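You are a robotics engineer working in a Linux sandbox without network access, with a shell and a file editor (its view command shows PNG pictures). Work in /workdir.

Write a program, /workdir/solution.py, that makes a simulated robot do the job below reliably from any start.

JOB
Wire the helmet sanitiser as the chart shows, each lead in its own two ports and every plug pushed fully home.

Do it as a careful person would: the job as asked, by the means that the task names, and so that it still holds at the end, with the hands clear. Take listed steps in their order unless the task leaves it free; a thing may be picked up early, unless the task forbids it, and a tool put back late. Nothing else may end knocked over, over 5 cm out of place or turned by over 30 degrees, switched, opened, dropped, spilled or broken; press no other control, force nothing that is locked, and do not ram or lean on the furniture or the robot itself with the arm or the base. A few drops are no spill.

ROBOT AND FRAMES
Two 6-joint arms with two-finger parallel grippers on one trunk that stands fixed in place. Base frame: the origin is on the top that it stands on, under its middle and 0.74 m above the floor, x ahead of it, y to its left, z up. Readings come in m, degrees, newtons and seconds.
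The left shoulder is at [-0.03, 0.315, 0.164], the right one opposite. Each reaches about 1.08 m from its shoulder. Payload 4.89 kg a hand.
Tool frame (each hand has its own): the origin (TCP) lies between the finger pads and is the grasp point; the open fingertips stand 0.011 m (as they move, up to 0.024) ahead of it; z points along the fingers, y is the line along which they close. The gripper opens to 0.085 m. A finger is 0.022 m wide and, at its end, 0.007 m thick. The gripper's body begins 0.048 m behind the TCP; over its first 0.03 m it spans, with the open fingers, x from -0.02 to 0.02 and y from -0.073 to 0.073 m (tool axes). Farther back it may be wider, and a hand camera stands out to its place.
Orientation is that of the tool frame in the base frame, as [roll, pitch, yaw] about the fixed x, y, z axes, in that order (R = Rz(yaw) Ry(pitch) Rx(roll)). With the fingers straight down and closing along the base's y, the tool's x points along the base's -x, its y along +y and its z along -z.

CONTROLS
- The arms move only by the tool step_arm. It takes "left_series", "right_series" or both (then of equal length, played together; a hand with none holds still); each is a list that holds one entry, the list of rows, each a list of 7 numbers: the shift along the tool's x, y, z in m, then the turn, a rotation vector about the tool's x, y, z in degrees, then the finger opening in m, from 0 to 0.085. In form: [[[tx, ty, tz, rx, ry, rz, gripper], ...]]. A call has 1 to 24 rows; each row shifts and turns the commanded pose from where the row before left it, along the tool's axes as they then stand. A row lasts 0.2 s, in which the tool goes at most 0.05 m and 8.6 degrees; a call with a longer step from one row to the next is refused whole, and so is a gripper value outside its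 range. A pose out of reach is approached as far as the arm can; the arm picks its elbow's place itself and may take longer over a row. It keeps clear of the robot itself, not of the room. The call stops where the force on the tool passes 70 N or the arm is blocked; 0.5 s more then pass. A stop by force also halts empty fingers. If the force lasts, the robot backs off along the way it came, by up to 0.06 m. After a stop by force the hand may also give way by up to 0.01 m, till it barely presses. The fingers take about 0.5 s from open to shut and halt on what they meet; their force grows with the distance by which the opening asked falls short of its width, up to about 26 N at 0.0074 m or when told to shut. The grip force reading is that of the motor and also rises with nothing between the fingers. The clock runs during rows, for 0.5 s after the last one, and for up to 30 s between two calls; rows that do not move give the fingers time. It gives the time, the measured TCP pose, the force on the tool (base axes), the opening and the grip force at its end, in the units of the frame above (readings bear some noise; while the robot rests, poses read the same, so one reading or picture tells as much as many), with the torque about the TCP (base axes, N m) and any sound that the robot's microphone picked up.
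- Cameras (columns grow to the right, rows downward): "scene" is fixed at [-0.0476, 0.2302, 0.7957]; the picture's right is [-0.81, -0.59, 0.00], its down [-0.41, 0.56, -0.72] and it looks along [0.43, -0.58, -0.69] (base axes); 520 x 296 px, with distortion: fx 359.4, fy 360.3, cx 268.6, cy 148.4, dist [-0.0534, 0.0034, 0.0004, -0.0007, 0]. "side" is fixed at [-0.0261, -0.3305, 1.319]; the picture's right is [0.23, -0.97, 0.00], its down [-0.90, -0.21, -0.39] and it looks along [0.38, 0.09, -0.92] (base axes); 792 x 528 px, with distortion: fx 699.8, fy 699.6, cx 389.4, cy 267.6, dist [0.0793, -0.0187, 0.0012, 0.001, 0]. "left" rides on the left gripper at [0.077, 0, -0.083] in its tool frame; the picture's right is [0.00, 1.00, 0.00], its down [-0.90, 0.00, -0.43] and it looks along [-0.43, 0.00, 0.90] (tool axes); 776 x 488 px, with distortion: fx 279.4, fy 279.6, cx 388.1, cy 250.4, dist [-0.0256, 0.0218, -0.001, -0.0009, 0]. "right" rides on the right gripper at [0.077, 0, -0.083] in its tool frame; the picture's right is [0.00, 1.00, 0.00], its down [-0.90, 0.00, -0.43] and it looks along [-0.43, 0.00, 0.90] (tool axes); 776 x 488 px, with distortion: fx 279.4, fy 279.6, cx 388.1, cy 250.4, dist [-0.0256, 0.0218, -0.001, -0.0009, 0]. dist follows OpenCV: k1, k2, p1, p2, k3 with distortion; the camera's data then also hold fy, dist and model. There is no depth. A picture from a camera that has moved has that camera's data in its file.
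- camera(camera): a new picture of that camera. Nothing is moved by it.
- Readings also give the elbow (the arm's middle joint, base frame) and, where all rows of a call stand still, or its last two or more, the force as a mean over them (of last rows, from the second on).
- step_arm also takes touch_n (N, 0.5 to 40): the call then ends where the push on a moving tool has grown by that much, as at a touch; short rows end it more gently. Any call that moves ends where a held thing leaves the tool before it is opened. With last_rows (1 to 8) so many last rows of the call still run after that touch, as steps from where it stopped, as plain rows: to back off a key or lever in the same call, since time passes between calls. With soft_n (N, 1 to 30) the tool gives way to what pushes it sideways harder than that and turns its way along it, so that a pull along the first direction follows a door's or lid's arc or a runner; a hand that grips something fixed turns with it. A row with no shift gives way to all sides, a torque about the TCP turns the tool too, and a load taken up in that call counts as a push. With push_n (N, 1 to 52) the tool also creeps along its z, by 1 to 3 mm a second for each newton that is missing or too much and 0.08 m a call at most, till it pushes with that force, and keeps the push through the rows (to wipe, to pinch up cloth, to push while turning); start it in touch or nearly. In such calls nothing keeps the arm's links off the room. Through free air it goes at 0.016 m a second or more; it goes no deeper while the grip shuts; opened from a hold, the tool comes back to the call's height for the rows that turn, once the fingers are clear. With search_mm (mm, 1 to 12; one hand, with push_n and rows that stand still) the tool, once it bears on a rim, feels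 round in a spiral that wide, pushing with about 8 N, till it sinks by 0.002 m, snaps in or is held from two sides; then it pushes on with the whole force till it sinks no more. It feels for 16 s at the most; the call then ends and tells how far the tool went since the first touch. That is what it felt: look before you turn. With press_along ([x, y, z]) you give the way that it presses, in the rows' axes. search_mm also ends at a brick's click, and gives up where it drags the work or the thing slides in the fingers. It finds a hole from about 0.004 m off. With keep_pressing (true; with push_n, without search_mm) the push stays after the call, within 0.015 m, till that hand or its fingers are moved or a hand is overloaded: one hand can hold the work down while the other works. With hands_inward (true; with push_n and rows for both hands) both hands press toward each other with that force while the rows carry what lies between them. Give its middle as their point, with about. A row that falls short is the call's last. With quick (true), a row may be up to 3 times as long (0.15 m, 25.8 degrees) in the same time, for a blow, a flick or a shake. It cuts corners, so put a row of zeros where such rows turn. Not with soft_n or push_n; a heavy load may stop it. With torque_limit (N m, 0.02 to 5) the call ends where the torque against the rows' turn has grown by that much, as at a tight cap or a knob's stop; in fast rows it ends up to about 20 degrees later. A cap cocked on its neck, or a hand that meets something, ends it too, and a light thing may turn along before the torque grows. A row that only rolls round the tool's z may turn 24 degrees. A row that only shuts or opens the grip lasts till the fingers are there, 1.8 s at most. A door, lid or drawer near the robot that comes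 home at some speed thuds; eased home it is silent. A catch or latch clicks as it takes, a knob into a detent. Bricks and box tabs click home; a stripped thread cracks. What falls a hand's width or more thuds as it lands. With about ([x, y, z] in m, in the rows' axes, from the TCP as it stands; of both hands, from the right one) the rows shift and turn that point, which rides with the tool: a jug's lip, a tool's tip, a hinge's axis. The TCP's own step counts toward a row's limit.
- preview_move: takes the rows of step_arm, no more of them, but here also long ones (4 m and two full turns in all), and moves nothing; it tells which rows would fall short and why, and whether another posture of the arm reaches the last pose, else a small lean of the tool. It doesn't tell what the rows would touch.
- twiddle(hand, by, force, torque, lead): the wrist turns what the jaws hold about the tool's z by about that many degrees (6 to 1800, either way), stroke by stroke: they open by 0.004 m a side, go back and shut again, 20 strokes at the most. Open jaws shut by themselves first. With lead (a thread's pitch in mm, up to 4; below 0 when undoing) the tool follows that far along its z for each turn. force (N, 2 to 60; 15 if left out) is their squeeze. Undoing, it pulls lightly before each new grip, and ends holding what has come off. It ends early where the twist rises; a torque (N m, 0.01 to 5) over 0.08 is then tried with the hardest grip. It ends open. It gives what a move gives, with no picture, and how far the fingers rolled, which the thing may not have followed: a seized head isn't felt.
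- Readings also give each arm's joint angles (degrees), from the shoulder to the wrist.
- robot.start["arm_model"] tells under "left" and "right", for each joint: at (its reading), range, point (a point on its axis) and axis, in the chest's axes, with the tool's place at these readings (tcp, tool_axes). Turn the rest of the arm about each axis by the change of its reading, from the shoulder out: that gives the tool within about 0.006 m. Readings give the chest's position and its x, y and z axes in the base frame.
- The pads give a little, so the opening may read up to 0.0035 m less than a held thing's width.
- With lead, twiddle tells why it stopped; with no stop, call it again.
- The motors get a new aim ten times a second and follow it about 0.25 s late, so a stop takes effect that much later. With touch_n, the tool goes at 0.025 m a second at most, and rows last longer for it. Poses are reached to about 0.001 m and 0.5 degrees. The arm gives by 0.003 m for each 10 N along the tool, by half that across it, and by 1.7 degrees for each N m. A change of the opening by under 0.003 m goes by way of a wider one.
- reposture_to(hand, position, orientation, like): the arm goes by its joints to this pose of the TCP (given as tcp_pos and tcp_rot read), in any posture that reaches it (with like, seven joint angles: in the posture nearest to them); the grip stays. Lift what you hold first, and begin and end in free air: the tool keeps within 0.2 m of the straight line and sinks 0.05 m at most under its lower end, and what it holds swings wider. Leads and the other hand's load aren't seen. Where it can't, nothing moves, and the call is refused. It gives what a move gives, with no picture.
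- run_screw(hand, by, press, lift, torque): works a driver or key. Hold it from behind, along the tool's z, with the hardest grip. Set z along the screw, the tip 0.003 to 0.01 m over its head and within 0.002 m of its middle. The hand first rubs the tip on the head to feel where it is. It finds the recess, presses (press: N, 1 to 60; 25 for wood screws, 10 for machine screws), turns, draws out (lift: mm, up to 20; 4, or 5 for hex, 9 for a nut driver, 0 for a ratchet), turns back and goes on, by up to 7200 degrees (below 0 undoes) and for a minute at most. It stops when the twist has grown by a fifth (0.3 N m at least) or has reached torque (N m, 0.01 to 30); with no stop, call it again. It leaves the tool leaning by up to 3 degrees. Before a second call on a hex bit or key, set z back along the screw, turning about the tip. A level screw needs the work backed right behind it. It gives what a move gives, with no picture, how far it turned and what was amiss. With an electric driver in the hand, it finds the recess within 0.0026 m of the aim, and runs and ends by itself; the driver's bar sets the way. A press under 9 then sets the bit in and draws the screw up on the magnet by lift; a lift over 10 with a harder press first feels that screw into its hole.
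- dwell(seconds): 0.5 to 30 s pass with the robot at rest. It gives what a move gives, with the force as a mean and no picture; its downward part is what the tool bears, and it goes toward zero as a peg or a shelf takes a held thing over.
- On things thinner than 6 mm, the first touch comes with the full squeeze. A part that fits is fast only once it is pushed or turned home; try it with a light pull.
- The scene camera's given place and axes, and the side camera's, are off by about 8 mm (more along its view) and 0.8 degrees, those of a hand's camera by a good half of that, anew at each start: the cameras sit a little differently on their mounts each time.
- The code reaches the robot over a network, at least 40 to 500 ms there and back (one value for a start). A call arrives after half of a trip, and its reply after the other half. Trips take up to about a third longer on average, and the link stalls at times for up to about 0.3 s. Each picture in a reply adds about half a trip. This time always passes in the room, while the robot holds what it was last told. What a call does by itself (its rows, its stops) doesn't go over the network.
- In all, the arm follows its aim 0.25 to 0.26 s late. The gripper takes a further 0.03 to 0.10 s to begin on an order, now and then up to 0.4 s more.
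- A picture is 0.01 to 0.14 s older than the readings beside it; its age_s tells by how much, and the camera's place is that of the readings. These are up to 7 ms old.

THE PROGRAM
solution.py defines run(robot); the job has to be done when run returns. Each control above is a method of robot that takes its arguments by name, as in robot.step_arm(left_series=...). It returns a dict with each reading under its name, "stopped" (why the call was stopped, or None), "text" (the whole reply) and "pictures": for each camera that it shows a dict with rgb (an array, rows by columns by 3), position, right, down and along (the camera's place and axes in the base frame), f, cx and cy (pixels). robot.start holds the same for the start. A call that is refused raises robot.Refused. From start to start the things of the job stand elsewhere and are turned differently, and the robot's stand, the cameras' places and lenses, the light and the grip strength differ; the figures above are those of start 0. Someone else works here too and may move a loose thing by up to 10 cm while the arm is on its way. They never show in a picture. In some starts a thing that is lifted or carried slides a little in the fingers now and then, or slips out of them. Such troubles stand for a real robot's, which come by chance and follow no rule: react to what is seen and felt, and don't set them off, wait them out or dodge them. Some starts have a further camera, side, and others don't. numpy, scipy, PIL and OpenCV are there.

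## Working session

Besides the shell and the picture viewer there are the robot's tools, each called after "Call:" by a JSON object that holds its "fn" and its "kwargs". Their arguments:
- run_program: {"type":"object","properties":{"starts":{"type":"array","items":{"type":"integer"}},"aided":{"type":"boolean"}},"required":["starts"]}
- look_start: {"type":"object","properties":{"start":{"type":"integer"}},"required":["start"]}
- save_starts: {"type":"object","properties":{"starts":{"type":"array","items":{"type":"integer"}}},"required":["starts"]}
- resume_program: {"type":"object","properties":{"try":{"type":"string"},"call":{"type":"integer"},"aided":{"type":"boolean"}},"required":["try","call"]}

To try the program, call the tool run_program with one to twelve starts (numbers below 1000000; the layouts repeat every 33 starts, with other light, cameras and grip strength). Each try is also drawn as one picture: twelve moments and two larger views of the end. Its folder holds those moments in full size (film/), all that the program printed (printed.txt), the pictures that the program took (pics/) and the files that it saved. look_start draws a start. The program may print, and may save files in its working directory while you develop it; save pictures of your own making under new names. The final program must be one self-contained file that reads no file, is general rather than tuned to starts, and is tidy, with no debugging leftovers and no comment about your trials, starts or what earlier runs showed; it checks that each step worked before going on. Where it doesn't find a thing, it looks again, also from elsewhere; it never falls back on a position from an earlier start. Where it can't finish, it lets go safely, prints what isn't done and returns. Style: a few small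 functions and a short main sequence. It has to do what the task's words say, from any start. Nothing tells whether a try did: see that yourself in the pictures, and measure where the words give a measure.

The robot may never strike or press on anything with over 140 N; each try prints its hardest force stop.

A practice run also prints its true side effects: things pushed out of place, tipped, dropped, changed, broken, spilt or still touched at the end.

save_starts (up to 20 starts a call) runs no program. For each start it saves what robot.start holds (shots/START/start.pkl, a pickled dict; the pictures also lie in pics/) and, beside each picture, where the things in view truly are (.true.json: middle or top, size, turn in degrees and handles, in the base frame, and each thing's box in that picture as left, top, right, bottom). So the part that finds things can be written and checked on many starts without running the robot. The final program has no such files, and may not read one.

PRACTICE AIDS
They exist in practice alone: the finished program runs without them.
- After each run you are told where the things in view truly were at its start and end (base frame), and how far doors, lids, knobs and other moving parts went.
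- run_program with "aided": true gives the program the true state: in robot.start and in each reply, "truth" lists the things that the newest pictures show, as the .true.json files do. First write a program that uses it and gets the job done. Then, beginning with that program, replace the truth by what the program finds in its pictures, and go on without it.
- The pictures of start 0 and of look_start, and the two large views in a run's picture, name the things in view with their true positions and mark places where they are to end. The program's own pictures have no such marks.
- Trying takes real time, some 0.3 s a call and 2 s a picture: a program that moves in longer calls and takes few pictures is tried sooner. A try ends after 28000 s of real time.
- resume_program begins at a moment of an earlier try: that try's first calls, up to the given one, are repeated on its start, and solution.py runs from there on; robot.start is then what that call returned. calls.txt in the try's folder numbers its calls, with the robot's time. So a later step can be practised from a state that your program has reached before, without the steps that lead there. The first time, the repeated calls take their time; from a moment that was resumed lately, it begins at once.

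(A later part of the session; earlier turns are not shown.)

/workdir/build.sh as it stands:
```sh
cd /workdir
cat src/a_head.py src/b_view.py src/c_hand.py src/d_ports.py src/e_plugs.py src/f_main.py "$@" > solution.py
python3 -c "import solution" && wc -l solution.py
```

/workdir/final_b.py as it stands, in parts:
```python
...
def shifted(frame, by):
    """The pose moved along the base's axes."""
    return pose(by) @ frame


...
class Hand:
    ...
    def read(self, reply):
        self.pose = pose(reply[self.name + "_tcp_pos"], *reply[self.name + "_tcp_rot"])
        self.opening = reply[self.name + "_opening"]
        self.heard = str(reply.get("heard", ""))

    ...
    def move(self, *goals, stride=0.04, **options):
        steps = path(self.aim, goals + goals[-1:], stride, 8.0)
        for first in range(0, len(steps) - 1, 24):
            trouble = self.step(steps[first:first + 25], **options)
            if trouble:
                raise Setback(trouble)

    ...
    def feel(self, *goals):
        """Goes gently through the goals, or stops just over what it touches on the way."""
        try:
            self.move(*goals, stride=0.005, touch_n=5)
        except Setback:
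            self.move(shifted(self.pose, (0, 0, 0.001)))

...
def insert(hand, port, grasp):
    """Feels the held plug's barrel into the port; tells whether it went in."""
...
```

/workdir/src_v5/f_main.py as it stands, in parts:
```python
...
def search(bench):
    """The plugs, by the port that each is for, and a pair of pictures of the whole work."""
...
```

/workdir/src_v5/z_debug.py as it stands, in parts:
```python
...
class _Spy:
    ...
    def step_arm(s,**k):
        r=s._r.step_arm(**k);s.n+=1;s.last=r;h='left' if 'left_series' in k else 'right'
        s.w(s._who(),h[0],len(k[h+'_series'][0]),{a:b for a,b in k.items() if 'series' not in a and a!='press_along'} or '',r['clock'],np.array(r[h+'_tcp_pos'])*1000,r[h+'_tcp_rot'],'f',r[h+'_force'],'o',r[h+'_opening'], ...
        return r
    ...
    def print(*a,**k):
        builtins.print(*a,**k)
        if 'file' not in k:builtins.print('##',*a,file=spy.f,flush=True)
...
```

View /workdir/runs/034_start891008/film.png

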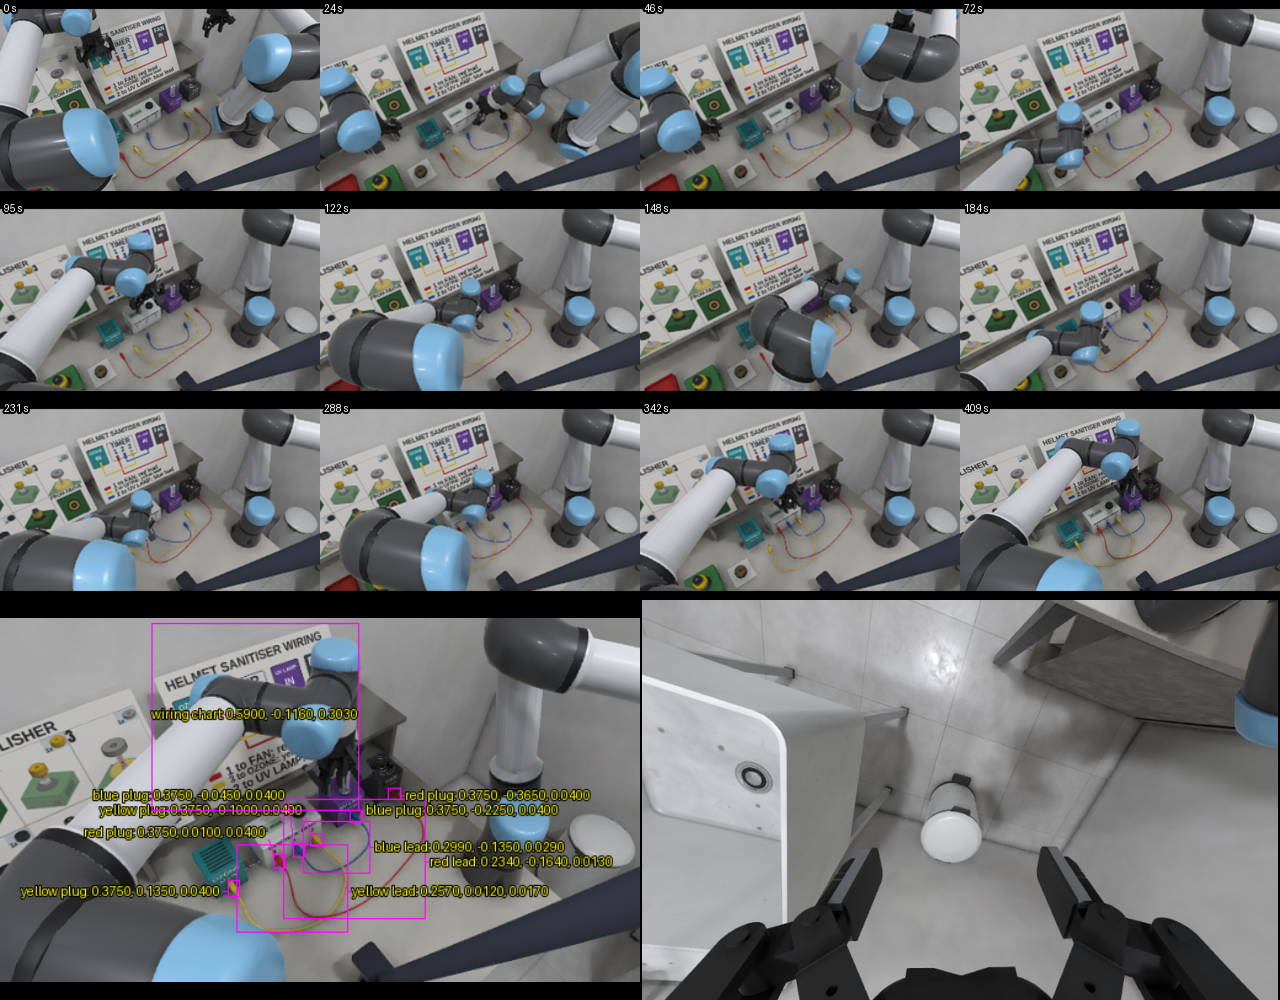

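```bash
cd /workdir && python3 - <<'E'
L=[l.split() for l in open('runs/034_start891008/calls.txt')]
p=0;o=[]
for l in L:
    t=float(l[1]);o.append('%s%s:%.1f%s'%(l[0],l[3][0],t-p,' '.join(l[4:])));p=t
print(' '.join(o))
E
python3 - <<'E'
import json,glob,numpy as np
for f in sorted(glob.glob('/workdir/runs/034_start891008/pics/*.json')):
    d=json.load(open(f))
    if 'position' in d: print(f[-16:-5],np.round(d['position'],3),np.round(d['along'],2),end=' | ')
E
```

```text
1s:3.6 2s:2.4 3p:0.5 4s:2.8 5c:0.6 6p:0.8 7s:2.0 8c:0.5 9p:0.9 10s:2.4 11c:0.5 12p:0.9 13s:2.4 14c:0.5 15p:0.8 16s:2.5 17c:0.5 18p:1.0 19s:2.4 20c:0.6 21p:0.8 22s:3.1 23c:0.5 24p:0.9 25s:2.0 26c:0.5 27p:0.8 28s:2.0 29c:0.5 30s:6.3 31s:4.1 32s:3.6 33p:0.6 34s:2.2 35c:0.5 36p:0.8 37s:2.4 38c:0.6 39p:0.8 40s:2.4 41c:0.5 42p:0.8 43s:2.5 44c:0.5 45p:1.2 46s:2.4 47c:0.5 48p:1.0 49s:3.0 50c:0.5 51p:0.9 52s:2.0 53c:0.5 54p:0.9 55s:2.0 56c:0.5 57p:1.0 58s:2.4 59c:0.5 60p:0.8 61s:2.3 62c:0.5 63p:4.2 64s:2.5 65c:0.5 66s:4.0 67s:1.6 68c:0.5 69s:2.4 70s:2.0 71s:1.6 72c:0.5 73s:1.8 74s:1.4 75s:1.5 76s:4.3 77s:2.5 78s:1.7 79s:1.6 80p:0.5 81s:1.6 82c:0.5 83p:0.9 84s:2.4 85c:0.5 86p:0.8 87s:2.2 88c:0.5 89p:4.0 90s:3.4 91c:0.5 92s:3.9 93s:1.6 94c:0.5 95s:2.4 96s:1.8 97s:1.6 98c:0.6 99s:1.8 100s:4.1 101s:2.6 102s:1.6 103s:1.7 104p:0.5 105s:1.4 106c:0.5 107p:0.8 108s:2.6 109c:0.6 110p:0.7 111s:2.2 112c:0.5 113p:3.6 114s:2.4 115c:0.6 116s:4.1 117s:1.6 118c:0.6 119s:2.3 120s:1.7 121s:3.6 122s:1.5 123s:1.6 124s:2.0 125p:0.6 126s:3.1 127c:0.5 128p:0.8 129s:2.2 130c:0.5 131p:3.6 132s:2.8 133c:0.5 134s:4.0 135s:1.8 136c:0.5 137s:2.4 138s:2.6 139s:1.6 140c:0.5 141s:1.8 142s:1.4 143s:4.3 144s:2.5 145s:1.6 146s:1.6 147p:0.6 148s:1.4 149c:0.5 150p:0.9 151s:2.6 152c:0.5 153p:0.8 154s:2.2 155c:0.5 156p:3.2 157s:3.0 158c:0.5 159s:4.1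 160s:1.7 161c:0.6 162s:2.4 163s:2.8 164s:1.7 165c:0.5 166s:1.8 167s:1.4 168s:4.4 169s:2.5 170s:1.6 171s:1.6 172p:0.6 173s:1.4 174c:0.5 175p:0.9 176s:2.5 177c:0.5 178p:0.9 179s:2.2 180c:0.5 181p:3.1 182s:2.9 183c:0.5 184s:4.0 185s:1.6 186c:0.5 187s:2.4 188s:2.0 189s:1.6 190c:0.6 191s:1.7 192s:4.3 193s:2.7 194s:1.7 195s:1.6 196p:0.5 197s:1.4 198c:0.6 199p:0.9 200s:2.2 201c:0.5 202p:0.8 203s:2.2 204c:0.5 205p:2.7 206s:2.6 207c:0.5 208s:4.2 209s:1.6 210c:0.5 211s:2.5 212s:1.8 213s:1.6 214c:0.5 215s:1.7 216s:1.5 217s:1.4 218s:1.4 219s:4.2 220s:2.3 221s:1.7 222s:1.6 223p:0.5 224s:1.4 225c:0.5 226p:0.8 227s:3.3 228c:0.5 229p:0.8 230s:2.2 231c:0.5 232p:2.3 233s:2.5 234c:0.5 235p:0.9 236s:2.0 237c:0.5 238p:0.9 239s:1.6 240c:0.6 241p:0.9 242s:1.6 243c:0.5 244p:0.8 245s:2.0 246c:0.6 247p:0.8 248s:2.1 249c:0.5 250s:3.1
cs/000_left [0.48  0.055 0.446] [ 0.43 -0.   -0.9 ] | s/000_right [ 0.38  -0.501  0.434] [ 0.43 -0.   -0.9 ] | s/000_scene [-0.11   0.209  0.87 ] [ 0.51 -0.38 -0.77] | cs/000_side [ 0.11 -0.33  1.03] [ 0.25  0.32 -0.91] | s/006_right [ 0.212 -0.11   0.319] [ 0.64 -0.   -0.77] | s/010_right [ 0.23  -0.093  0.158] [ 0.82  0.19 -0.53] | s/013_right [0.252 0.04  0.165] [ 0.68 -0.47 -0.56] | s/017_right [ 0.257 -0.004  0.215] [ 0.51 -0.23 -0.83] | s/021_right [ 0.252 -0.142  0.164] [ 0.67  0.47 -0.57] | s/024_right [0.248 0.126 0.174] [ 0.61  0.   -0.79] | s/028_right [ 0.251 -0.228  0.174] [ 0.61  0.   -0.79] | s/032_right [ 0.248 -0.289  0.14 ] [ 0.65 -0.47 -0.6 ] | s/035_right [ 0.258 -0.342  0.184] [ 0.51 -0.15 -0.85] | cs/043_left [ 0.23  -0.088  0.157] [ 0.82  0.19 -0.53] | cs/047_left [0.25  0.048 0.163] [ 0.68 -0.47 -0.56] | cs/050_left [0.255 0.002 0.214] [ 0.51 -0.22 -0.83] | cs/054_left [ 0.249 -0.136  0.164] [ 0.68  0.47 -0.56] | cs/058_left [0.246 0.135 0.175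] [ 0.61 -0.   -0.79] | cs/061_left [ 0.245 -0.223  0.173] [ 0.61 -0.   -0.79] | cs/065_left [ 0.246 -0.362  0.171] [ 0.61 -0.   -0.79] | cs/069_left [ 0.246 -0.284  0.138] [ 0.65 -0.47 -0.6 ] | cs/072_left [ 0.248 -0.204  0.347] [ 0.37 -0.   -0.93] | cs/076_left [ 0.248 -0.025  0.346] [ 0.37 -0.   -0.93] | cs/080_left [0.248 0.013 0.155] [ 0.53 -0.16 -0.83] | cs/084_left [0.249 0.014 0.097] [ 0.53 -0.17 -0.83] | cs/089_left [ 0.259 -0.045  0.131] [ 0.55  0.01 -0.83] | cs/101_left [ 0.246 -0.043  0.163] [ 0.61 -0.   -0.79] | cs/105_left [ 0.246 -0.204  0.346] [ 0.38 -0.   -0.93] | cs/108_left [ 0.244 -0.025  0.345] [ 0.38 -0.   -0.93] | cs/112_left [ 0.221 -0.315  0.154] [ 0.56 -0.02 -0.83] | cs/116_left [ 0.222 -0.32   0.097] [ 0.56 -0.   -0.83] | cs/121_left [ 0.258 -0.364  0.129] [ 0.56 -0.   -0.83] | cs/130_left [ 0.247 -0.362  0.162] [ 0.61 -0.   -0.79] | cs/134_left [ 0.246 -0.203  0.345] [ 0.37 -0.01 -0.93] | cs/137_left [ 0.246 -0.022  0.346] [ 0.37 -0.01 -0.93] | cs/141_left [0.214 0.069 0.155] [ 0.55  0.03 -0.83] | cs/144_left [0.213 0.067 0.096] [ 0.55  0.02 -0.83] | cs/155_left [ 0.248 -0.204  0.345] [ 0.37  0.   -0.93] | cs/158_left [ 0.246 -0.024  0.347] [ 0.37  0.   -0.93] | cs/161_left [0.226 0.118 0.155] [ 0.54  0.13 -0.83] | cs/165_left [0.226 0.12  0.097] [ 0.54  0.11 -0.83] | cs/170_left [0.257 0.011 0.129] [ 0.55 -0.   -0.84] | cs/180_left [0.245 0.011 0.16 ] [ 0.62 -0.   -0.79] | cs/183_left [ 0.244 -0.202  0.347] [ 0.37 -0.01 -0.93] | cs/186_left [ 0.246 -0.022  0.346] [ 0.37 -0.01 -0.93] | cs/190_left [ 0.23  -0.248  0.156] [ 0.56 -0.05 -0.83] | cs/193_left [ 0.228 -0.249  0.096] [ 0.56 -0.05 -0.83] | cs/198_left [ 0.253 -0.098  0.128] [ 0.56 -0.01 -0.83] | cs/208_left [ 0.246 -0.099  0.161] [ 0.62 -0.   -0.79] | cs/211_left [ 0.244 -0.205  0.347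] [ 0.38  0.   -0.93] | cs/214_left [ 0.246 -0.025  0.345] [ 0.38  0.   -0.93] | cs/218_left [ 0.184 -0.197  0.152] [ 0.56 -0.06 -0.83] | cs/221_left [ 0.184 -0.197  0.096] [ 0.56 -0.06 -0.83] | cs/225_left [ 0.257 -0.225  0.126] [ 0.57  0.   -0.82] | cs/234_left [ 0.246 -0.223  0.162] [ 0.62 -0.   -0.79] | cs/237_left [ 0.245 -0.203  0.346] [ 0.38 -0.   -0.93] | cs/240_left [ 0.244 -0.026  0.346] [ 0.38 -0.   -0.93] | cs/244_left [0.235 0.117 0.154] [ 0.54 -0.14 -0.83] | cs/247_left [0.236 0.118 0.095] [ 0.54 -0.14 -0.83] | cs/251_left [0.253 0.136 0.125] [ 0.57  0.   -0.82] | cs/263_left [0.247 0.135 0.163] [ 0.61 -0.   -0.79] | cs/267_left [ 0.246 -0.203  0.346] [ 0.38 -0.   -0.93] | cs/270_left [ 0.246 -0.024  0.346] [ 0.38 -0.   -0.93] | cs/273_left [0.246 0.136 0.16 ] [ 0.62  0.   -0.79] | cs/276_left [0.244 0.013 0.16 ] [ 0.62  0.   -0.79] | cs/279_left [ 0.245 -0.043  0.16 ] [ 0.62  0.   -0.79] | cs/282_left [ 0.246 -0.099  0.162] [ 0.62  0.   -0.79] | cs/286_left [ 0.244 -0.226  0.161] [ 0.62  0.   -0.79] | cs/289_left [ 0.245 -0.363  0.163] [ 0.62  0.   -0.79] | 
```

```bash
cd /workdir && sh build.sh src/z_debug.py && wc -l solution.py
```

```text
979 solution.py
979 solution.py
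```

Call:
{"fn": "run_program", "kwargs": {"starts": [891008]}}

```text
start 891008: the program ran to its end; ended at 410 s after 247 calls; force stops 0; side effects: none; picture: runs/035_start891008/film.png
truly, at the start (base frame, m): red lead middle [0.194, -0.09, 0.003]; red plug middle [0.32, 0.14, 0.007], turned 90.0 degrees; red plug middle [0.317, -0.32, 0.007], turned 90.0 degrees; yellow lead middle [0.22, -0.099, 0.003]; yellow plug middle [0.311, 0.07, 0.007], turned 92.0 degrees; yellow plug middle [0.325, -0.26, 0.007], turned 92.0 degrees; blue lead middle [0.241, -0.088, 0.003]; blue plug middle [0.339, -0.015, 0.007], turned 72.0 degrees; blue plug middle [0.278, -0.205, 0.007], turned 72.0 degrees; wiring chart middle [0.59, -0.116, 0.303], turned -91.0 degrees; polisher leaflet middle [0.591, 0.35, 0.303], turned -90.0 degrees
truly, at the end (base frame, m): red lead middle [0.234, -0.164, 0.013]; red plug middle [0.375, 0.01, 0.04], turned 89.0 degrees; red plug middle [0.375, -0.365, 0.04], turned 90.0 degrees; yellow lead middle [0.258, 0.013, 0.017]; yellow plug middle [0.375, 0.135, 0.04], turned 89.0 degrees; yellow plug middle [0.375, -0.1, 0.04], turned 90.0 degrees; blue lead middle [0.3, -0.135, 0.028]; blue plug middle [0.375, -0.045, 0.04], turned 90.0 degrees; blue plug middle [0.375, -0.225, 0.04], turned 90.0 degrees; wiring chart middle [0.59, -0.116, 0.303], turned -91.0 degrees
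```

```bash
cd /workdir && grep -v -E 'PIC|#|Nothing|reaches' runs/035_start891008/trace.txt | python3 -c "
import sys,re
for l in sys.stdin:
    m=re.search(r' f \[(.*?)\]',l)
    if m:
        f=[float(x) for x in m.group(1).split(',')]
        if max(map(abs,f))>4 or 'search' in l: print(l[:330].rstrip())
"
cat > solution.py <<'E'
def run(robot):
    s=robot.start
    print({k:v for k,v in s.items() if k not in('pictures','text','arm_model') and 'chest' not in k and 'elbow' not in k})
E
```

```text
74 insert<connect<do_next l 10 {'push_n': 18, 'search_mm': 6, 'about': [-0.022219220049055362, -0.0002471693279069365, 0.02230870474028337]} 117.7 [368.1 -45.1  59. ] [179.8, 7.6, -179.8] f [-0.2, 0.8, 0.4] o 0.0139 36.2 stopped in row 10 (left hand): it sank and bears again, or is held from two sides; the commanded pose is now
98 insert<connect<do_next l 10 {'push_n': 18, 'search_mm': 6, 'about': [-0.022729263166875013, -5.8199274493581554e-05, 0.023088336611687275]} 159.5 [ 367.8 -364.8   59.8] [-179.9, 7.6, 179.9] f [-1.7, 0.0, 0.0] o 0.0139 35.6 stopped in row 10 (left hand): it sank and bears again, or is held from two sides; the commanded pose is
141 insert<connect<do_next l 10 {'push_n': 18, 'search_mm': 6, 'about': [-0.023226829069303803, 0.00041550550799238133, 0.022856562486640832]} 240.0 [367.   10.4  59.6] [179.5, 7.4, 179.3] f [-0.3, 0.1, 0.7] o 0.014 36.4 stopped in row 10 (left hand): it sank and bears again, or is held from two sides; the commanded pose is now
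166 insert<connect<do_next l 10 {'push_n': 18, 'search_mm': 6, 'about': [-0.021472173446083688, -0.00018379806047294568, 0.023330406089354248]} 284.0 [368.4 -99.8  60.4] [179.9, 8.1, -179.7] f [-0.9, -0.3, 0.3] o 0.0143 36.2 stopped in row 10 (left hand): it sank and bears again, or is held from two sides; the commanded pose is
191 insert<connect<do_next l 10 {'push_n': 18, 'search_mm': 6, 'about': [-0.02161295044331285, -7.818990124485234e-05, 0.022094713153179547]} 326.5 [ 368.9 -224.6   58.8] [-179.6, 8.2, 179.9] f [-0.4, -1.1, 0.8] o 0.014 35.8 stopped in row 10 (left hand): it sank and bears again, or is held from two sides; the commanded pose is
216 insert<connect<do_next l 10 {'push_n': 18, 'search_mm': 6, 'about': [-0.022702104608928485, 0.00029890083183855003, 0.022681426422472385]} 368.3 [367.6 135.7  59.2] [179.9, 7.5, 178.9] f [-0.8, 0.0, 0.2] o 0.0141 35.7 stopped in row 10 (left hand): it sank and bears again, or is held from two sides; the commanded pose is now
```

Call:
{"fn": "resume_program", "kwargs": {"try": "runs/034_start891008", "call": 121}}

```text
start 891008: the program ran to its end; ended at 198 s after 0 calls; force stops 1, the hardest at 70 N; side effects: san yellow lead a is still touched; picture: runs/036_start891008/film.png
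truly, at the start (base frame, m): red lead middle [0.194, -0.09, 0.003]; red plug middle [0.32, 0.14, 0.007], turned 90.0 degrees; red plug middle [0.317, -0.32, 0.007], turned 90.0 degrees; yellow lead middle [0.22, -0.099, 0.003]; yellow plug middle [0.311, 0.07, 0.007], turned 92.0 degrees; yellow plug middle [0.325, -0.26, 0.007], turned 92.0 degrees; blue lead middle [0.241, -0.088, 0.003]; blue plug middle [0.339, -0.015, 0.007], turned 72.0 degrees; blue plug middle [0.278, -0.205, 0.007], turned 72.0 degrees; wiring chart middle [0.59, -0.116, 0.303], turned -91.0 degrees; polisher leaflet middle [0.591, 0.35, 0.303], turned -90.0 degrees
truly, at the end (base frame, m): red lead middle [0.23, -0.121, 0.009]; red plug middle [0.32, 0.138, 0.007], turned 101.0 degrees; red plug middle [0.375, -0.365, 0.04], turned 90.0 degrees; yellow lead middle [0.232, -0.086, 0.003]; yellow plug middle [0.329, 0.091, 0.007], turned 90.0 degrees; yellow plug middle [0.324, -0.258, 0.007], turned 86.0 degrees; blue lead middle [0.256, -0.11, 0.015]; blue plug middle [0.375, -0.045, 0.04], turned 90.0 degrees; blue plug middle [0.279, -0.208, 0.007], turned 84.0 degrees; worn pad middle [0.305, 0.252, 0.021], turned -90.0 degrees; pad board middle [0.305, 0.252, 0.004], turned -90.0 degrees; spindle polisher middle [0.33, 0.4, 0.058], turned -90.0 degrees; new pad middle [0.33, 0.4, 0.081], turned -90.0 degrees; clamp flange middle [0.33, 0.4, 0.097], turned -90.0 degrees; spindle thumb nut middle [0.33, 0.4, 0.109], turned -90.0 degrees; wiring chart middle [0.59, -0.116, 0.303], turned -91.0 degrees
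{'stopped': 'stopped in row 13 (left hand): the force on the tool passed its limit at 70 N (the readings are from after the stop); the commanded pose is now the measured one', 'clock': 198.1, 'left_tcp_pos': [0.3193, 0.091, 0.0261], 'left_tcp_rot': [-179.7, 8.4, 179.5], 'left_force': [0.4, -0.1, 2.2], 'left_torque': [-0.01, 0.01, -0.02], 'left_opening': 0.014, 'left_finger_force': 35.4, 'left_joint angles': [35.9, 8.7, 0.0, 139.0, 154.8, 94.6, 35.1], 'right_tcp_pos': [-0.1608, -0.7389, 0.3191], 'right_tcp_rot': [179.9, -0.2, 108.1], 'right_force': [-1.0, 0.4, 0.9], 'right_torque': [-0.03, 0.03, 0.0], 'right_opening': 0.0852, 'right_finger_force': 0.0, 'right_joint angles': [-144.8, -17.4, 0.0, 108.6, 91.0, 90.2, -72.9], "left joints allow a turn about the tool's z of": [210.0, -140.0], 'stops so far': '1, the hardest at 70 N', 'stopped in row 13 (left hand)': 'the force on the tool passed its limit at 70 N (the readings are from after the stop); the commanded pose is now the measured one'}
```

```bash
cd /workdir && cat > solution.py <<'E'
import numpy as np
from scipy.spatial.transform import Rotation
def run(robot):
    s=robot.start
    def show(t,r):print(t,r['left_tcp_pos'],r['left_tcp_rot'],r['left_force'],r['left_opening'],r.get('stopped'))
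    show('start',s)
    R=Rotation.from_euler('xyz',s['left_tcp_rot'],degrees=True).as_matrix()
    def down(d,n,**k):
        row=list(R.T@np.array([0,0,-d/n]))+[0,0,0,0]
        return robot.step_arm(left_series=[[row]*n+[[0]*7]],**k)
    show('54',down(0.054,11,touch_n=5))
    show('58',down(0.004,5,touch_n=5))
    for i in range(3):show(str(59+i),down(0.001,2,touch_n=5))
E
grep -E 'set_aside|feel' runs/035_start891008/trace.txt | grep -v options | cut -c1-200
```

```text
66 move<feel<take_hold l 13 {'touch_n': 5} 103.2 [332.4 -13.2  26. ] [179.8, 8.0, 162.0] f [0.5, 0.0, 0.2] o 0.0285 0.0  
90 move<feel<take_hold l 14 {'touch_n': 5} 145.1 [ 310.2 -320.1   26.6] [-179.8, 8.0, 179.7] f [0.4, 0.4, 0.0] o 0.028 0.0  
111   # ACT set_aside OZONE left (325.1,71.3,7.0|0.0,0.0,3.3) (344.2,91.5,7.0|0.0,0.0,0.0) G0
114 move<feel<take_hold l 14 {'touch_n': 5} 186.1 [303.5  69.8  25.3] [-179.8, 8.3, -177.2] f [0.1, -0.5, 0.0] o 0.028 0.1  
116 refit<carry<set_aside PIC 32 
117 move<carry<set_aside l 5  190.6 [302.   69.5  82.8] [-179.6, 8.5, -177.2] f [0.5, 1.0, 0.6] o 0.0139 35.5  
118 move<carry<set_aside l 3  192.2 [320.8  90.6  82. ] [-179.7, 9.1, 179.5] f [-0.3, 0.5, -0.3] o 0.0139 35.8  
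119 move<feel<set_aside l 13 {'touch_n': 5} 195.9 [321.3  91.7  25.9] [-179.7, 9.0, 179.5] f [-0.4, 0.4, 0.1] o 0.0139 35.7 stopped in row 13 (left hand): the force on the tool changed by as much as w
120 move<feel<set_aside l 2  197.4 [321.4  91.7  26.8] [-179.7, 9.0, 179.5] f [-0.1, -0.4, 0.3] o 0.0139 35.8  
121 set_grip<release<set_aside l 2  199.0 [321.4  91.7  26.8] [-179.7, 9.0, 179.5] f [0.2, 0.5, 0.6] o 0.028 0.0  
122 move<release<set_aside l 5  201.1 [318.8  92.4  89.1] [-179.7, 9.1, 179.5] f [0.3, -0.2, 0.3] o 0.028 0.0  
132 move<feel<take_hold l 13 {'touch_n': 5} 219.8 [312.7 136.8  26.4] [179.8, 8.0, -168.0] f [0.2, 0.1, 0.5] o 0.028 0.1  
157 move<feel<take_hold l 13 {'touch_n': 5} 266.7 [ 317.7 -257.9   26.9] [-179.9, 8.5, 176.1] f [-0.9, 0.3, 0.2] o 0.028 0.1  
182 move<feel<take_hold l 14 {'touch_n': 5} 310.3 [ 273.3 -208.1   25.7] [-179.8, 8.4, 174.6] f [0.7, 0.0, 0.6] o 0.0279 0.1  
207 move<feel<take_hold l 14 {'touch_n': 5} 352.0 [323.2  96.8  26.2] [179.8, 8.0, 165.5] f [-0.3, 0.6, 0.1] o 0.028 0.1  
```

Call:
{"fn": "resume_program", "kwargs": {"try": "runs/034_start891008", "call": 120}}

```text
start 891008: the program ran to its end; ended at 205 s after 5 calls; force stops 0; side effects: san yellow lead a is still touched; picture: runs/037_start891008/film.png
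truly, at the start (base frame, m): red lead middle [0.194, -0.09, 0.003]; red plug middle [0.32, 0.14, 0.007], turned 90.0 degrees; red plug middle [0.317, -0.32, 0.007], turned 90.0 degrees; yellow lead middle [0.22, -0.099, 0.003]; yellow plug middle [0.311, 0.07, 0.007], turned 92.0 degrees; yellow plug middle [0.325, -0.26, 0.007], turned 92.0 degrees; blue lead middle [0.241, -0.088, 0.003]; blue plug middle [0.339, -0.015, 0.007], turned 72.0 degrees; blue plug middle [0.278, -0.205, 0.007], turned 72.0 degrees; wiring chart middle [0.59, -0.116, 0.303], turned -91.0 degrees; polisher leaflet middle [0.591, 0.35, 0.303], turned -90.0 degrees
truly, at the end (base frame, m): red lead middle [0.23, -0.121, 0.009]; red plug middle [0.32, 0.138, 0.007], turned 101.0 degrees; red plug middle [0.375, -0.365, 0.04], turned 90.0 degrees; yellow lead middle [0.232, -0.086, 0.003]; yellow plug middle [0.328, 0.091, 0.007], turned 90.0 degrees; yellow plug middle [0.324, -0.258, 0.007], turned 86.0 degrees; blue lead middle [0.256, -0.11, 0.015]; blue plug middle [0.375, -0.045, 0.04], turned 90.0 degrees; blue plug middle [0.279, -0.208, 0.007], turned 84.0 degrees; worn pad middle [0.305, 0.252, 0.021], turned -90.0 degrees; pad board middle [0.305, 0.252, 0.004], turned -90.0 degrees; spindle polisher middle [0.33, 0.4, 0.058], turned -90.0 degrees; new pad middle [0.33, 0.4, 0.081], turned -90.0 degrees; clamp flange middle [0.33, 0.4, 0.097], turned -90.0 degrees; spindle thumb nut middle [0.33, 0.4, 0.109], turned -90.0 degrees; wiring chart middle [0.59, -0.116, 0.303], turned -91.0 degrees
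start [0.3196, 0.092, 0.0817] [180.0, 8.5, 179.7] [0.4, 0.2, 0.4] 0.014 None
54 [0.3198, 0.091, 0.0276] [-179.7, 8.5, 179.5] [-0.6, 0.2, -0.2] 0.014 None
58 [0.3196, 0.0908, 0.0257] [-179.7, 8.4, 179.5] [0.7, -1.1, 1.0] 0.014 stopped in row 4 (left hand): the force on the tool changed by as much as was asked; the commanded pose now lies on the row's line, as far along as the tool got
59 [0.3196, 0.0908, 0.0257] [-179.7, 8.5, 179.5] [-0.6, -0.4, 2.9] 0.014 None
60 [0.3192, 0.0911, 0.0257] [-179.6, 8.5, 179.5] [0.8, -0.4, 3.1] 0.014 None
61 [0.3191, 0.0911, 0.0257] [-179.7, 8.4, 179.5] [-0.2, -0.4, 1.2] 0.014 stopped in row 2 (left hand): the force on the tool changed by as much as was asked; the commanded pose now lies on the row's line, as far along as the tool got
```

```bash
cd /workdir && cp -r src src_v6 && grep -n -A6 'def feel' src/*.py && python3 - <<'E'
import glob
for f in glob.glob('src/[a-f]*.py'):
    s=open(f).read()
    old='''        """Goes gently through the goals, or stops just over what it touches on the way."""
        try:
            self.move(*goals, stride=0.005, touch_n=5)
'''
    new='''        """Goes gently through the goals, creeping down to the last; stops just over a touch."""
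        creep = [shifted(goals[-1], (0, 0, height)) for height in np.linspace(0.005, 0, 6)]
        try:
            self.move(*goals[:-1], *creep, stride=0.005, touch_n=5)
'''
    if old in s:
        open(f,'w').write(s.replace(old,new));print('edited',f)
E
sh build.sh && cp solution.py final_c.py && diff final_b.py final_c.py; awk 'length>100' solution.py; python3 -c "import solution"
python3 - <<'E'
import glob,re,random
used={int(re.search(r'start(\d+)',d).group(1)) for d in glob.glob('/workdir/runs*/*start*')}|{int(d.split('/')[-1]) for d in glob.glob('/workdir/shots/*') if d.split('/')[-1].isdigit()}
print(len(used))
random.seed(20251222)
lay=list(range(33));random.shuffle(lay);lay.remove(8);lay.insert(0,8)
o=[]
for l in lay:
    while True:
        n=random.randrange(4000,30000)*33+l
        if n not in used:o.append(n);break
print(o[:9],o[9:17],o[17:25],o[25:],sep='\n')
E
```

```text
src/c_hand.py:78:    def feel(self, *goals):
src/c_hand.py-79-        """Goes gently through the goals, or stops just over what it touches on the way."""
src/c_hand.py-80-        try:
src/c_hand.py-81-            self.move(*goals, stride=0.005, touch_n=5)
src/c_hand.py-82-        except Setback:
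src/c_hand.py-83-            self.move(shifted(self.pose, (0, 0, 0.001)))
src/c_hand.py-84-
edited src/c_hand.py
898 solution.py
234c234,235
<         """Goes gently through the goals, or stops just over what it touches on the way."""
---
>         """Goes gently through the goals, creeping down to the last; stops just over a touch."""
>         creep = [shifted(goals[-1], (0, 0, height)) for height in np.linspace(0.005, 0, 6)]
236c237
<             self.move(*goals, stride=0.005, touch_n=5)
---
>             self.move(*goals[:-1], *creep, stride=0.005, touch_n=5)
125
[617339, 421223, 771644, 959807, 501266, 187465, 226629, 439246, 928114]
[478776, 966777, 219886, 928072, 290951, 513527, 901267, 715120]
[178281, 577467, 258228, 821918, 328774, 359730, 573262, 698550]
[692801, 658777, 571388, 962568, 571990, 524915, 438063, 298710]
```

Call:
{"fn": "run_program", "kwargs": {"starts": [617339,421223,771644,959807,501266,187465,226629,439246,928114]}}

```text
start 617339: the program ran to its end; ended at 301 s after 247 calls; force stops 0; side effects: none; picture: runs/038_start617339/film.png
truly, at the start (base frame, m): red lead middle [0.194, -0.09, 0.003]; red plug middle [0.32, 0.14, 0.007], turned 90.0 degrees; red plug middle [0.317, -0.32, 0.007], turned 90.0 degrees; yellow lead middle [0.22, -0.099, 0.003]; yellow plug middle [0.311, 0.07, 0.007], turned 92.0 degrees; yellow plug middle [0.325, -0.26, 0.007], turned 92.0 degrees; blue lead middle [0.241, -0.088, 0.003]; blue plug middle [0.339, -0.015, 0.007], turned 72.0 degrees; blue plug middle [0.278, -0.205, 0.007], turned 72.0 degrees; wiring chart middle [0.59, -0.116, 0.303], turned -91.0 degrees; polisher leaflet middle [0.591, 0.35, 0.303], turned -90.0 degrees; worn pad middle [0.305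, 0.252, 0.021], turned -90.0 degrees; pad board middle [0.305, 0.252, 0.004], turned -90.0 degrees; spindle thumb nut middle [0.33, 0.4, 0.109], turned -90.0 degrees; clamp flange middle [0.33, 0.4, 0.097], turned -90.0 degrees
truly, at the end (base frame, m): red lead middle [0.234, -0.166, 0.013]; red plug middle [0.375, 0.01, 0.041], turned 90.0 degrees; red plug middle [0.375, -0.365, 0.04], turned 90.0 degrees; yellow lead middle [0.258, 0.022, 0.018]; yellow plug middle [0.375, 0.135, 0.04], turned 90.0 degrees; yellow plug middle [0.375, -0.1, 0.04], turned 90.0 degrees; blue lead middle [0.3, -0.135, 0.028]; blue plug middle [0.375, -0.045, 0.04], turned 90.0 degrees; blue plug middle [0.375, -0.225, 0.04], turned 91.0 degrees; wiring chart middle [0.59, -0.116, 0.303], turned -91.0 degrees

start 421223: the program ran to its end; ended at 323 s after 245 calls; force stops 0; side effects: none; picture: runs/038_start421223/film.png
truly, at the start (base frame, m): red lead middle [0.173, -0.115, 0.003]; red plug middle [0.316, 0.104, 0.007], turned 85.0 degrees; red plug middle [0.279, -0.354, 0.007], turned 85.0 degrees; yellow lead middle [0.243, -0.144, 0.004]; yellow plug middle [0.331, 0.025, 0.007], turned 93.0 degrees; yellow plug middle [0.351, -0.304, 0.007], turned 92.0 degrees; blue lead middle [0.239, -0.113, 0.004]; blue plug middle [0.326, -0.028, 0.007], turned 79.0 degrees; blue plug middle [0.292, -0.222, 0.007], turned 81.0 degrees; wiring chart middle [0.595, -0.134, 0.303], turned -91.0 degrees; polisher leaflet middle [0.591, 0.35, 0.303], turned -90.0 degrees
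truly, at the end (base frame, m): red lead middle [0.234, -0.164, 0.011]; red plug middle [0.375, 0.01, 0.039], turned 90.0 degrees; red plug middle [0.375, -0.365, 0.04], turned 90.0 degrees; yellow lead middle [0.296, -0.033, 0.027]; yellow plug middle [0.374, 0.135, 0.039], turned 91.0 degrees; yellow plug middle [0.375, -0.1, 0.04], turned 90.0 degrees; blue lead middle [0.301, -0.129, 0.027]; blue plug middle [0.375, -0.045, 0.04], turned 90.0 degrees; blue plug middle [0.375, -0.225, 0.04], turned 90.0 degrees; wiring chart middle [0.595, -0.134, 0.303], turned -91.0 degrees

start 771644: the program ran to its end; ended at 304 s after 231 calls; force stops 0; side effects: none; picture: runs/038_start771644/film.png
truly, at the start (base frame, m): red lead middle [0.237, -0.111, 0.003]; red plug middle [0.411, 0.083, 0.007], turned 81.0 degrees; red plug middle [0.323, -0.369, 0.007], turned 75.0 degrees; yellow lead middle [0.255, -0.128, 0.003]; yellow plug middle [0.352, 0.041, 0.007], turned 92.0 degrees; yellow plug middle [0.354, -0.29, 0.007], turned 91.0 degrees; blue lead middle [0.308, -0.121, 0.003]; blue plug middle [0.389, -0.029, 0.007], turned 84.0 degrees; blue plug middle [0.368, -0.228, 0.007], turned 84.0 degrees; wiring chart middle [0.647, -0.147, 0.303], turned -90.0 degrees; polisher leaflet middle [0.641, 0.35, 0.303], turned -90.0 degrees
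truly, at the end (base frame, m): red lead middle [0.287, -0.156, 0.012]; red plug middle [0.425, 0.01, 0.04], turned 90.0 degrees; red plug middle [0.425, -0.365, 0.04], turned 90.0 degrees; yellow lead middle [0.312, 0.005, 0.018]; yellow plug middle [0.425, 0.135, 0.04], turned 90.0 degrees; yellow plug middle [0.425, -0.1, 0.04], turned 90.0 degrees; blue lead middle [0.35, -0.134, 0.027]; blue plug middle [0.425, -0.045, 0.04], turned 90.0 degrees; blue plug middle [0.425, -0.225, 0.04], turned 90.0 degrees; wiring chart middle [0.647, -0.147, 0.303], turned -90.0 degrees

start 959807: the program ran to its end; ended at 309 s after 248 calls; force stops 0; side effects: none; picture: runs/038_start959807/film.png
truly, at the start (base frame, m): red lead middle [0.212, -0.104, 0.003]; red plug middle [0.316, 0.136, 0.007], turned 101.0 degrees; red plug middle [0.365, -0.321, 0.007], turned 96.0 degrees; yellow lead middle [0.209, -0.097, 0.003]; yellow plug middle [0.335, 0.048, 0.007], turned 80.0 degrees; yellow plug middle [0.278, -0.276, 0.007], turned 77.0 degrees; blue lead middle [0.218, -0.121, 0.003]; blue plug middle [0.28, -0.017, 0.007], turned 91.0 degrees; blue plug middle [0.294, -0.218, 0.007], turned 94.0 degrees; wiring chart middle [0.591, -0.12, 0.303], turned -90.0 degrees; polisher leaflet middle [0.591, 0.35, 0.303], turned -90.0 degrees
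truly, at the end (base frame, m): red lead middle [0.235, -0.165, 0.011]; red plug middle [0.375, 0.01, 0.04], turned 89.0 degrees; red plug middle [0.375, -0.365, 0.04], turned 90.0 degrees; yellow lead middle [0.257, 0.017, 0.018]; yellow plug middle [0.375, 0.135, 0.04], turned 90.0 degrees; yellow plug middle [0.375, -0.1, 0.04], turned 90.0 degrees; blue lead middle [0.299, -0.135, 0.03]; blue plug middle [0.375, -0.045, 0.04], turned 90.0 degrees; blue plug middle [0.375, -0.225, 0.04], turned 90.0 degrees; wiring chart middle [0.591, -0.12, 0.303], turned -90.0 degrees

start 501266: the program ran to its end; ended at 427 s after 246 calls; force stops 0; side effects: none; picture: runs/038_start501266/film.png
truly, at the start (base frame, m): red lead middle [0.283, -0.154, 0.003]; red plug middle [0.414, 0.074, 0.007], turned 90.0 degrees; red plug middle [0.402, -0.386, 0.007], turned 88.0 degrees; yellow lead middle [0.289, -0.198, 0.003]; yellow plug middle [0.373, -0.027, 0.007], turned 98.0 degrees; yellow plug middle [0.408, -0.352, 0.007], turned 92.0 degrees; blue lead middle [0.315, -0.203, 0.003]; blue plug middle [0.373, -0.088, 0.007], turned 104.0 degrees; blue plug middle [0.394, -0.292, 0.007], turned 102.0 degrees; wiring chart middle [0.642, -0.149, 0.303], turned -91.0 degrees; worn pad middle [0.355, 0.202, 0.021], turned -90.0 degrees
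truly, at the end (base frame, m): red lead middle [0.302, -0.189, 0.013]; red plug middle [0.425, -0.04, 0.04], turned 90.0 degrees; red plug middle [0.425, -0.415, 0.04], turned 90.0 degrees; yellow lead middle [0.309, -0.047, 0.018]; yellow plug middle [0.424, 0.085, 0.041], turned 90.0 degrees; yellow plug middle [0.425, -0.15, 0.04], turned 90.0 degrees; blue lead middle [0.35, -0.184, 0.027]; blue plug middle [0.425, -0.095, 0.04], turned 90.0 degrees; blue plug middle [0.425, -0.275, 0.04], turned 90.0 degrees; wiring chart middle [0.642, -0.149, 0.303], turned -91.0 degrees; worn pad middle [0.355, 0.202, 0.021], turned -90.0 degrees; pad board middle [0.355, 0.202, 0.004], turned -90.0 degrees

start 187465: the program ran to its end; ended at 284 s after 228 calls; force stops 0; side effects: none; picture: runs/038_start187465/film.png
truly, at the start (base frame, m): red lead middle [0.264, -0.133, 0.003]; red plug middle [0.389, 0.097, 0.007], turned 90.0 degrees; red plug middle [0.388, -0.363, 0.007], turned 90.0 degrees; yellow lead middle [0.255, -0.07, 0.004]; yellow plug middle [0.404, 0.055, 0.007], turned 71.0 degrees; yellow plug middle [0.291, -0.255, 0.007], turned 69.0 degrees; blue lead middle [0.315, -0.191, 0.003]; blue plug middle [0.361, -0.077, 0.007], turned 104.0 degrees; blue plug middle [0.407, -0.272, 0.007], turned 104.0 degrees; wiring chart middle [0.641, -0.12, 0.303], turned -90.0 degrees; polisher leaflet middle [0.641, 0.35, 0.303], turned -90.0 degrees
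truly, at the end (base frame, m): red lead middle [0.285, -0.163, 0.013]; red plug middle [0.425, 0.01, 0.04], turned 90.0 degrees; red plug middle [0.425, -0.365, 0.04], turned 90.0 degrees; yellow lead middle [0.307, 0.013, 0.018]; yellow plug middle [0.425, 0.136, 0.04], turned 89.0 degrees; yellow plug middle [0.425, -0.1, 0.041], turned 90.0 degrees; blue lead middle [0.349, -0.135, 0.029]; blue plug middle [0.425, -0.045, 0.04], turned 90.0 degrees; blue plug middle [0.425, -0.225, 0.04], turned 90.0 degrees; wiring chart middle [0.641, -0.12, 0.303], turned -90.0 degrees

start 226629: the program ran to its end; ended at 323 s after 228 calls; force stops 0; side effects: none; picture: runs/038_start226629/film.png
truly, at the start (base frame, m): red lead middle [0.19, -0.121, 0.003]; red plug middle [0.337, 0.096, 0.007], turned 85.0 degrees; red plug middle [0.292, -0.362, 0.007], turned 84.0 degrees; yellow lead middle [0.24, -0.018, 0.005]; yellow plug middle [0.343, 0.146, 0.007], turned 92.0 degrees; yellow plug middle [0.335, -0.183, 0.007], turned 90.0 degrees; blue lead middle [0.23, -0.076, 0.003]; blue plug middle [0.338, -0.018, 0.007], turned 64.0 degrees; blue plug middle [0.249, -0.197, 0.007], turned 62.0 degrees; wiring chart middle [0.591, -0.125, 0.303], turned -89.0 degrees; polisher leaflet middle [0.591, 0.35, 0.303], turned -90.0 degrees
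truly, at the end (base frame, m): red lead middle [0.236, -0.158, 0.012]; red plug middle [0.375, 0.01, 0.04], turned 89.0 degrees; red plug middle [0.375, -0.365, 0.04], turned 90.0 degrees; yellow lead middle [0.257, 0.018, 0.019]; yellow plug middle [0.375, 0.135, 0.04], turned 90.0 degrees; yellow plug middle [0.375, -0.1, 0.04], turned 90.0 degrees; blue lead middle [0.3, -0.135, 0.028]; blue plug middle [0.375, -0.045, 0.04], turned 90.0 degrees; blue plug middle [0.375, -0.225, 0.04], turned 90.0 degrees; wiring chart middle [0.591, -0.125, 0.303], turned -89.0 degrees

start 439246: the program ran to its end; ended at 332 s after 228 calls; force stops 0; side effects: none; picture: runs/038_start439246/film.png
truly, at the start (base frame, m): red lead middle [0.226, -0.193, 0.003]; red plug middle [0.357, 0.035, 0.007], turned 90.0 degrees; red plug middle [0.347, -0.424, 0.007], turned 88.0 degrees; yellow lead middle [0.207, -0.193, 0.004]; yellow plug middle [0.286, -0.019, 0.007], turned 102.0 degrees; yellow plug middle [0.337, -0.343, 0.007], turned 91.0 degrees; blue lead middle [0.224, -0.226, 0.005]; blue plug middle [0.262, -0.109, 0.007], turned 108.0 degrees; blue plug middle [0.321, -0.298, 0.007], turned 109.0 degrees; wiring chart middle [0.592, -0.18, 0.303], turned -89.0 degrees; polisher leaflet middle [0.591, 0.3, 0.303], turned -90.0 degrees
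truly, at the end (base frame, m): red lead middle [0.247, -0.199, 0.012]; red plug middle [0.375, -0.04, 0.04], turned 90.0 degrees; red plug middle [0.375, -0.415, 0.04], turned 90.0 degrees; yellow lead middle [0.26, -0.048, 0.017]; yellow plug middle [0.375, 0.085, 0.04], turned 90.0 degrees; yellow plug middle [0.375, -0.15, 0.04], turned 90.0 degrees; blue lead middle [0.3, -0.184, 0.027]; blue plug middle [0.375, -0.095, 0.04], turned 90.0 degrees; blue plug middle [0.375, -0.275, 0.04], turned 90.0 degrees; wiring chart middle [0.592, -0.18, 0.303], turned -89.0 degrees; worn pad middle [0.305, 0.202, 0.021], turned -90.0 degrees; pad board middle [0.305, 0.202, 0.004], turned -90.0 degrees

start 928114: the program ran to its end; ended at 289 s after 248 calls; force stops 0; side effects: none; picture: runs/038_start928114/film.png
truly, at the start (base frame, m): red lead middle [0.17, -0.144, 0.003]; red plug middle [0.289, 0.089, 0.007], turned 91.0 degrees; red plug middle [0.3, -0.371, 0.007], turned 91.0 degrees; yellow lead middle [0.232, -0.1, 0.004]; yellow plug middle [0.355, 0.045, 0.007], turned 80.0 degrees; yellow plug middle [0.292, -0.28, 0.007], turned 81.0 degrees; blue lead middle [0.236, -0.097, 0.004]; blue plug middle [0.329, -0.017, 0.007], turned 78.0 degrees; blue plug middle [0.285, -0.207, 0.007], turned 79.0 degrees; wiring chart middle [0.591, -0.12, 0.303], turned -90.0 degrees; worn pad middle [0.305, 0.252, 0.021], turned -90.0 degrees; polisher leaflet middle [0.591, 0.35, 0.303], turned -90.0 degrees; pad board middle [0.305, 0.252, 0.004], turned -90.0 degrees
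truly, at the end (base frame, m): red lead middle [0.235, -0.16, 0.011]; red plug middle [0.375, 0.01, 0.04], turned 90.0 degrees; red plug middle [0.375, -0.365, 0.04], turned 90.0 degrees; yellow lead middle [0.295, -0.03, 0.027]; yellow plug middle [0.375, 0.135, 0.04], turned 90.0 degrees; yellow plug middle [0.375, -0.1, 0.04], turned 90.0 degrees; blue lead middle [0.301, -0.129, 0.025]; blue plug middle [0.375, -0.045, 0.04], turned 90.0 degrees; blue plug middle [0.375, -0.225, 0.04], turned 90.0 degrees; wiring chart middle [0.591, -0.12, 0.303], turned -90.0 degrees
```

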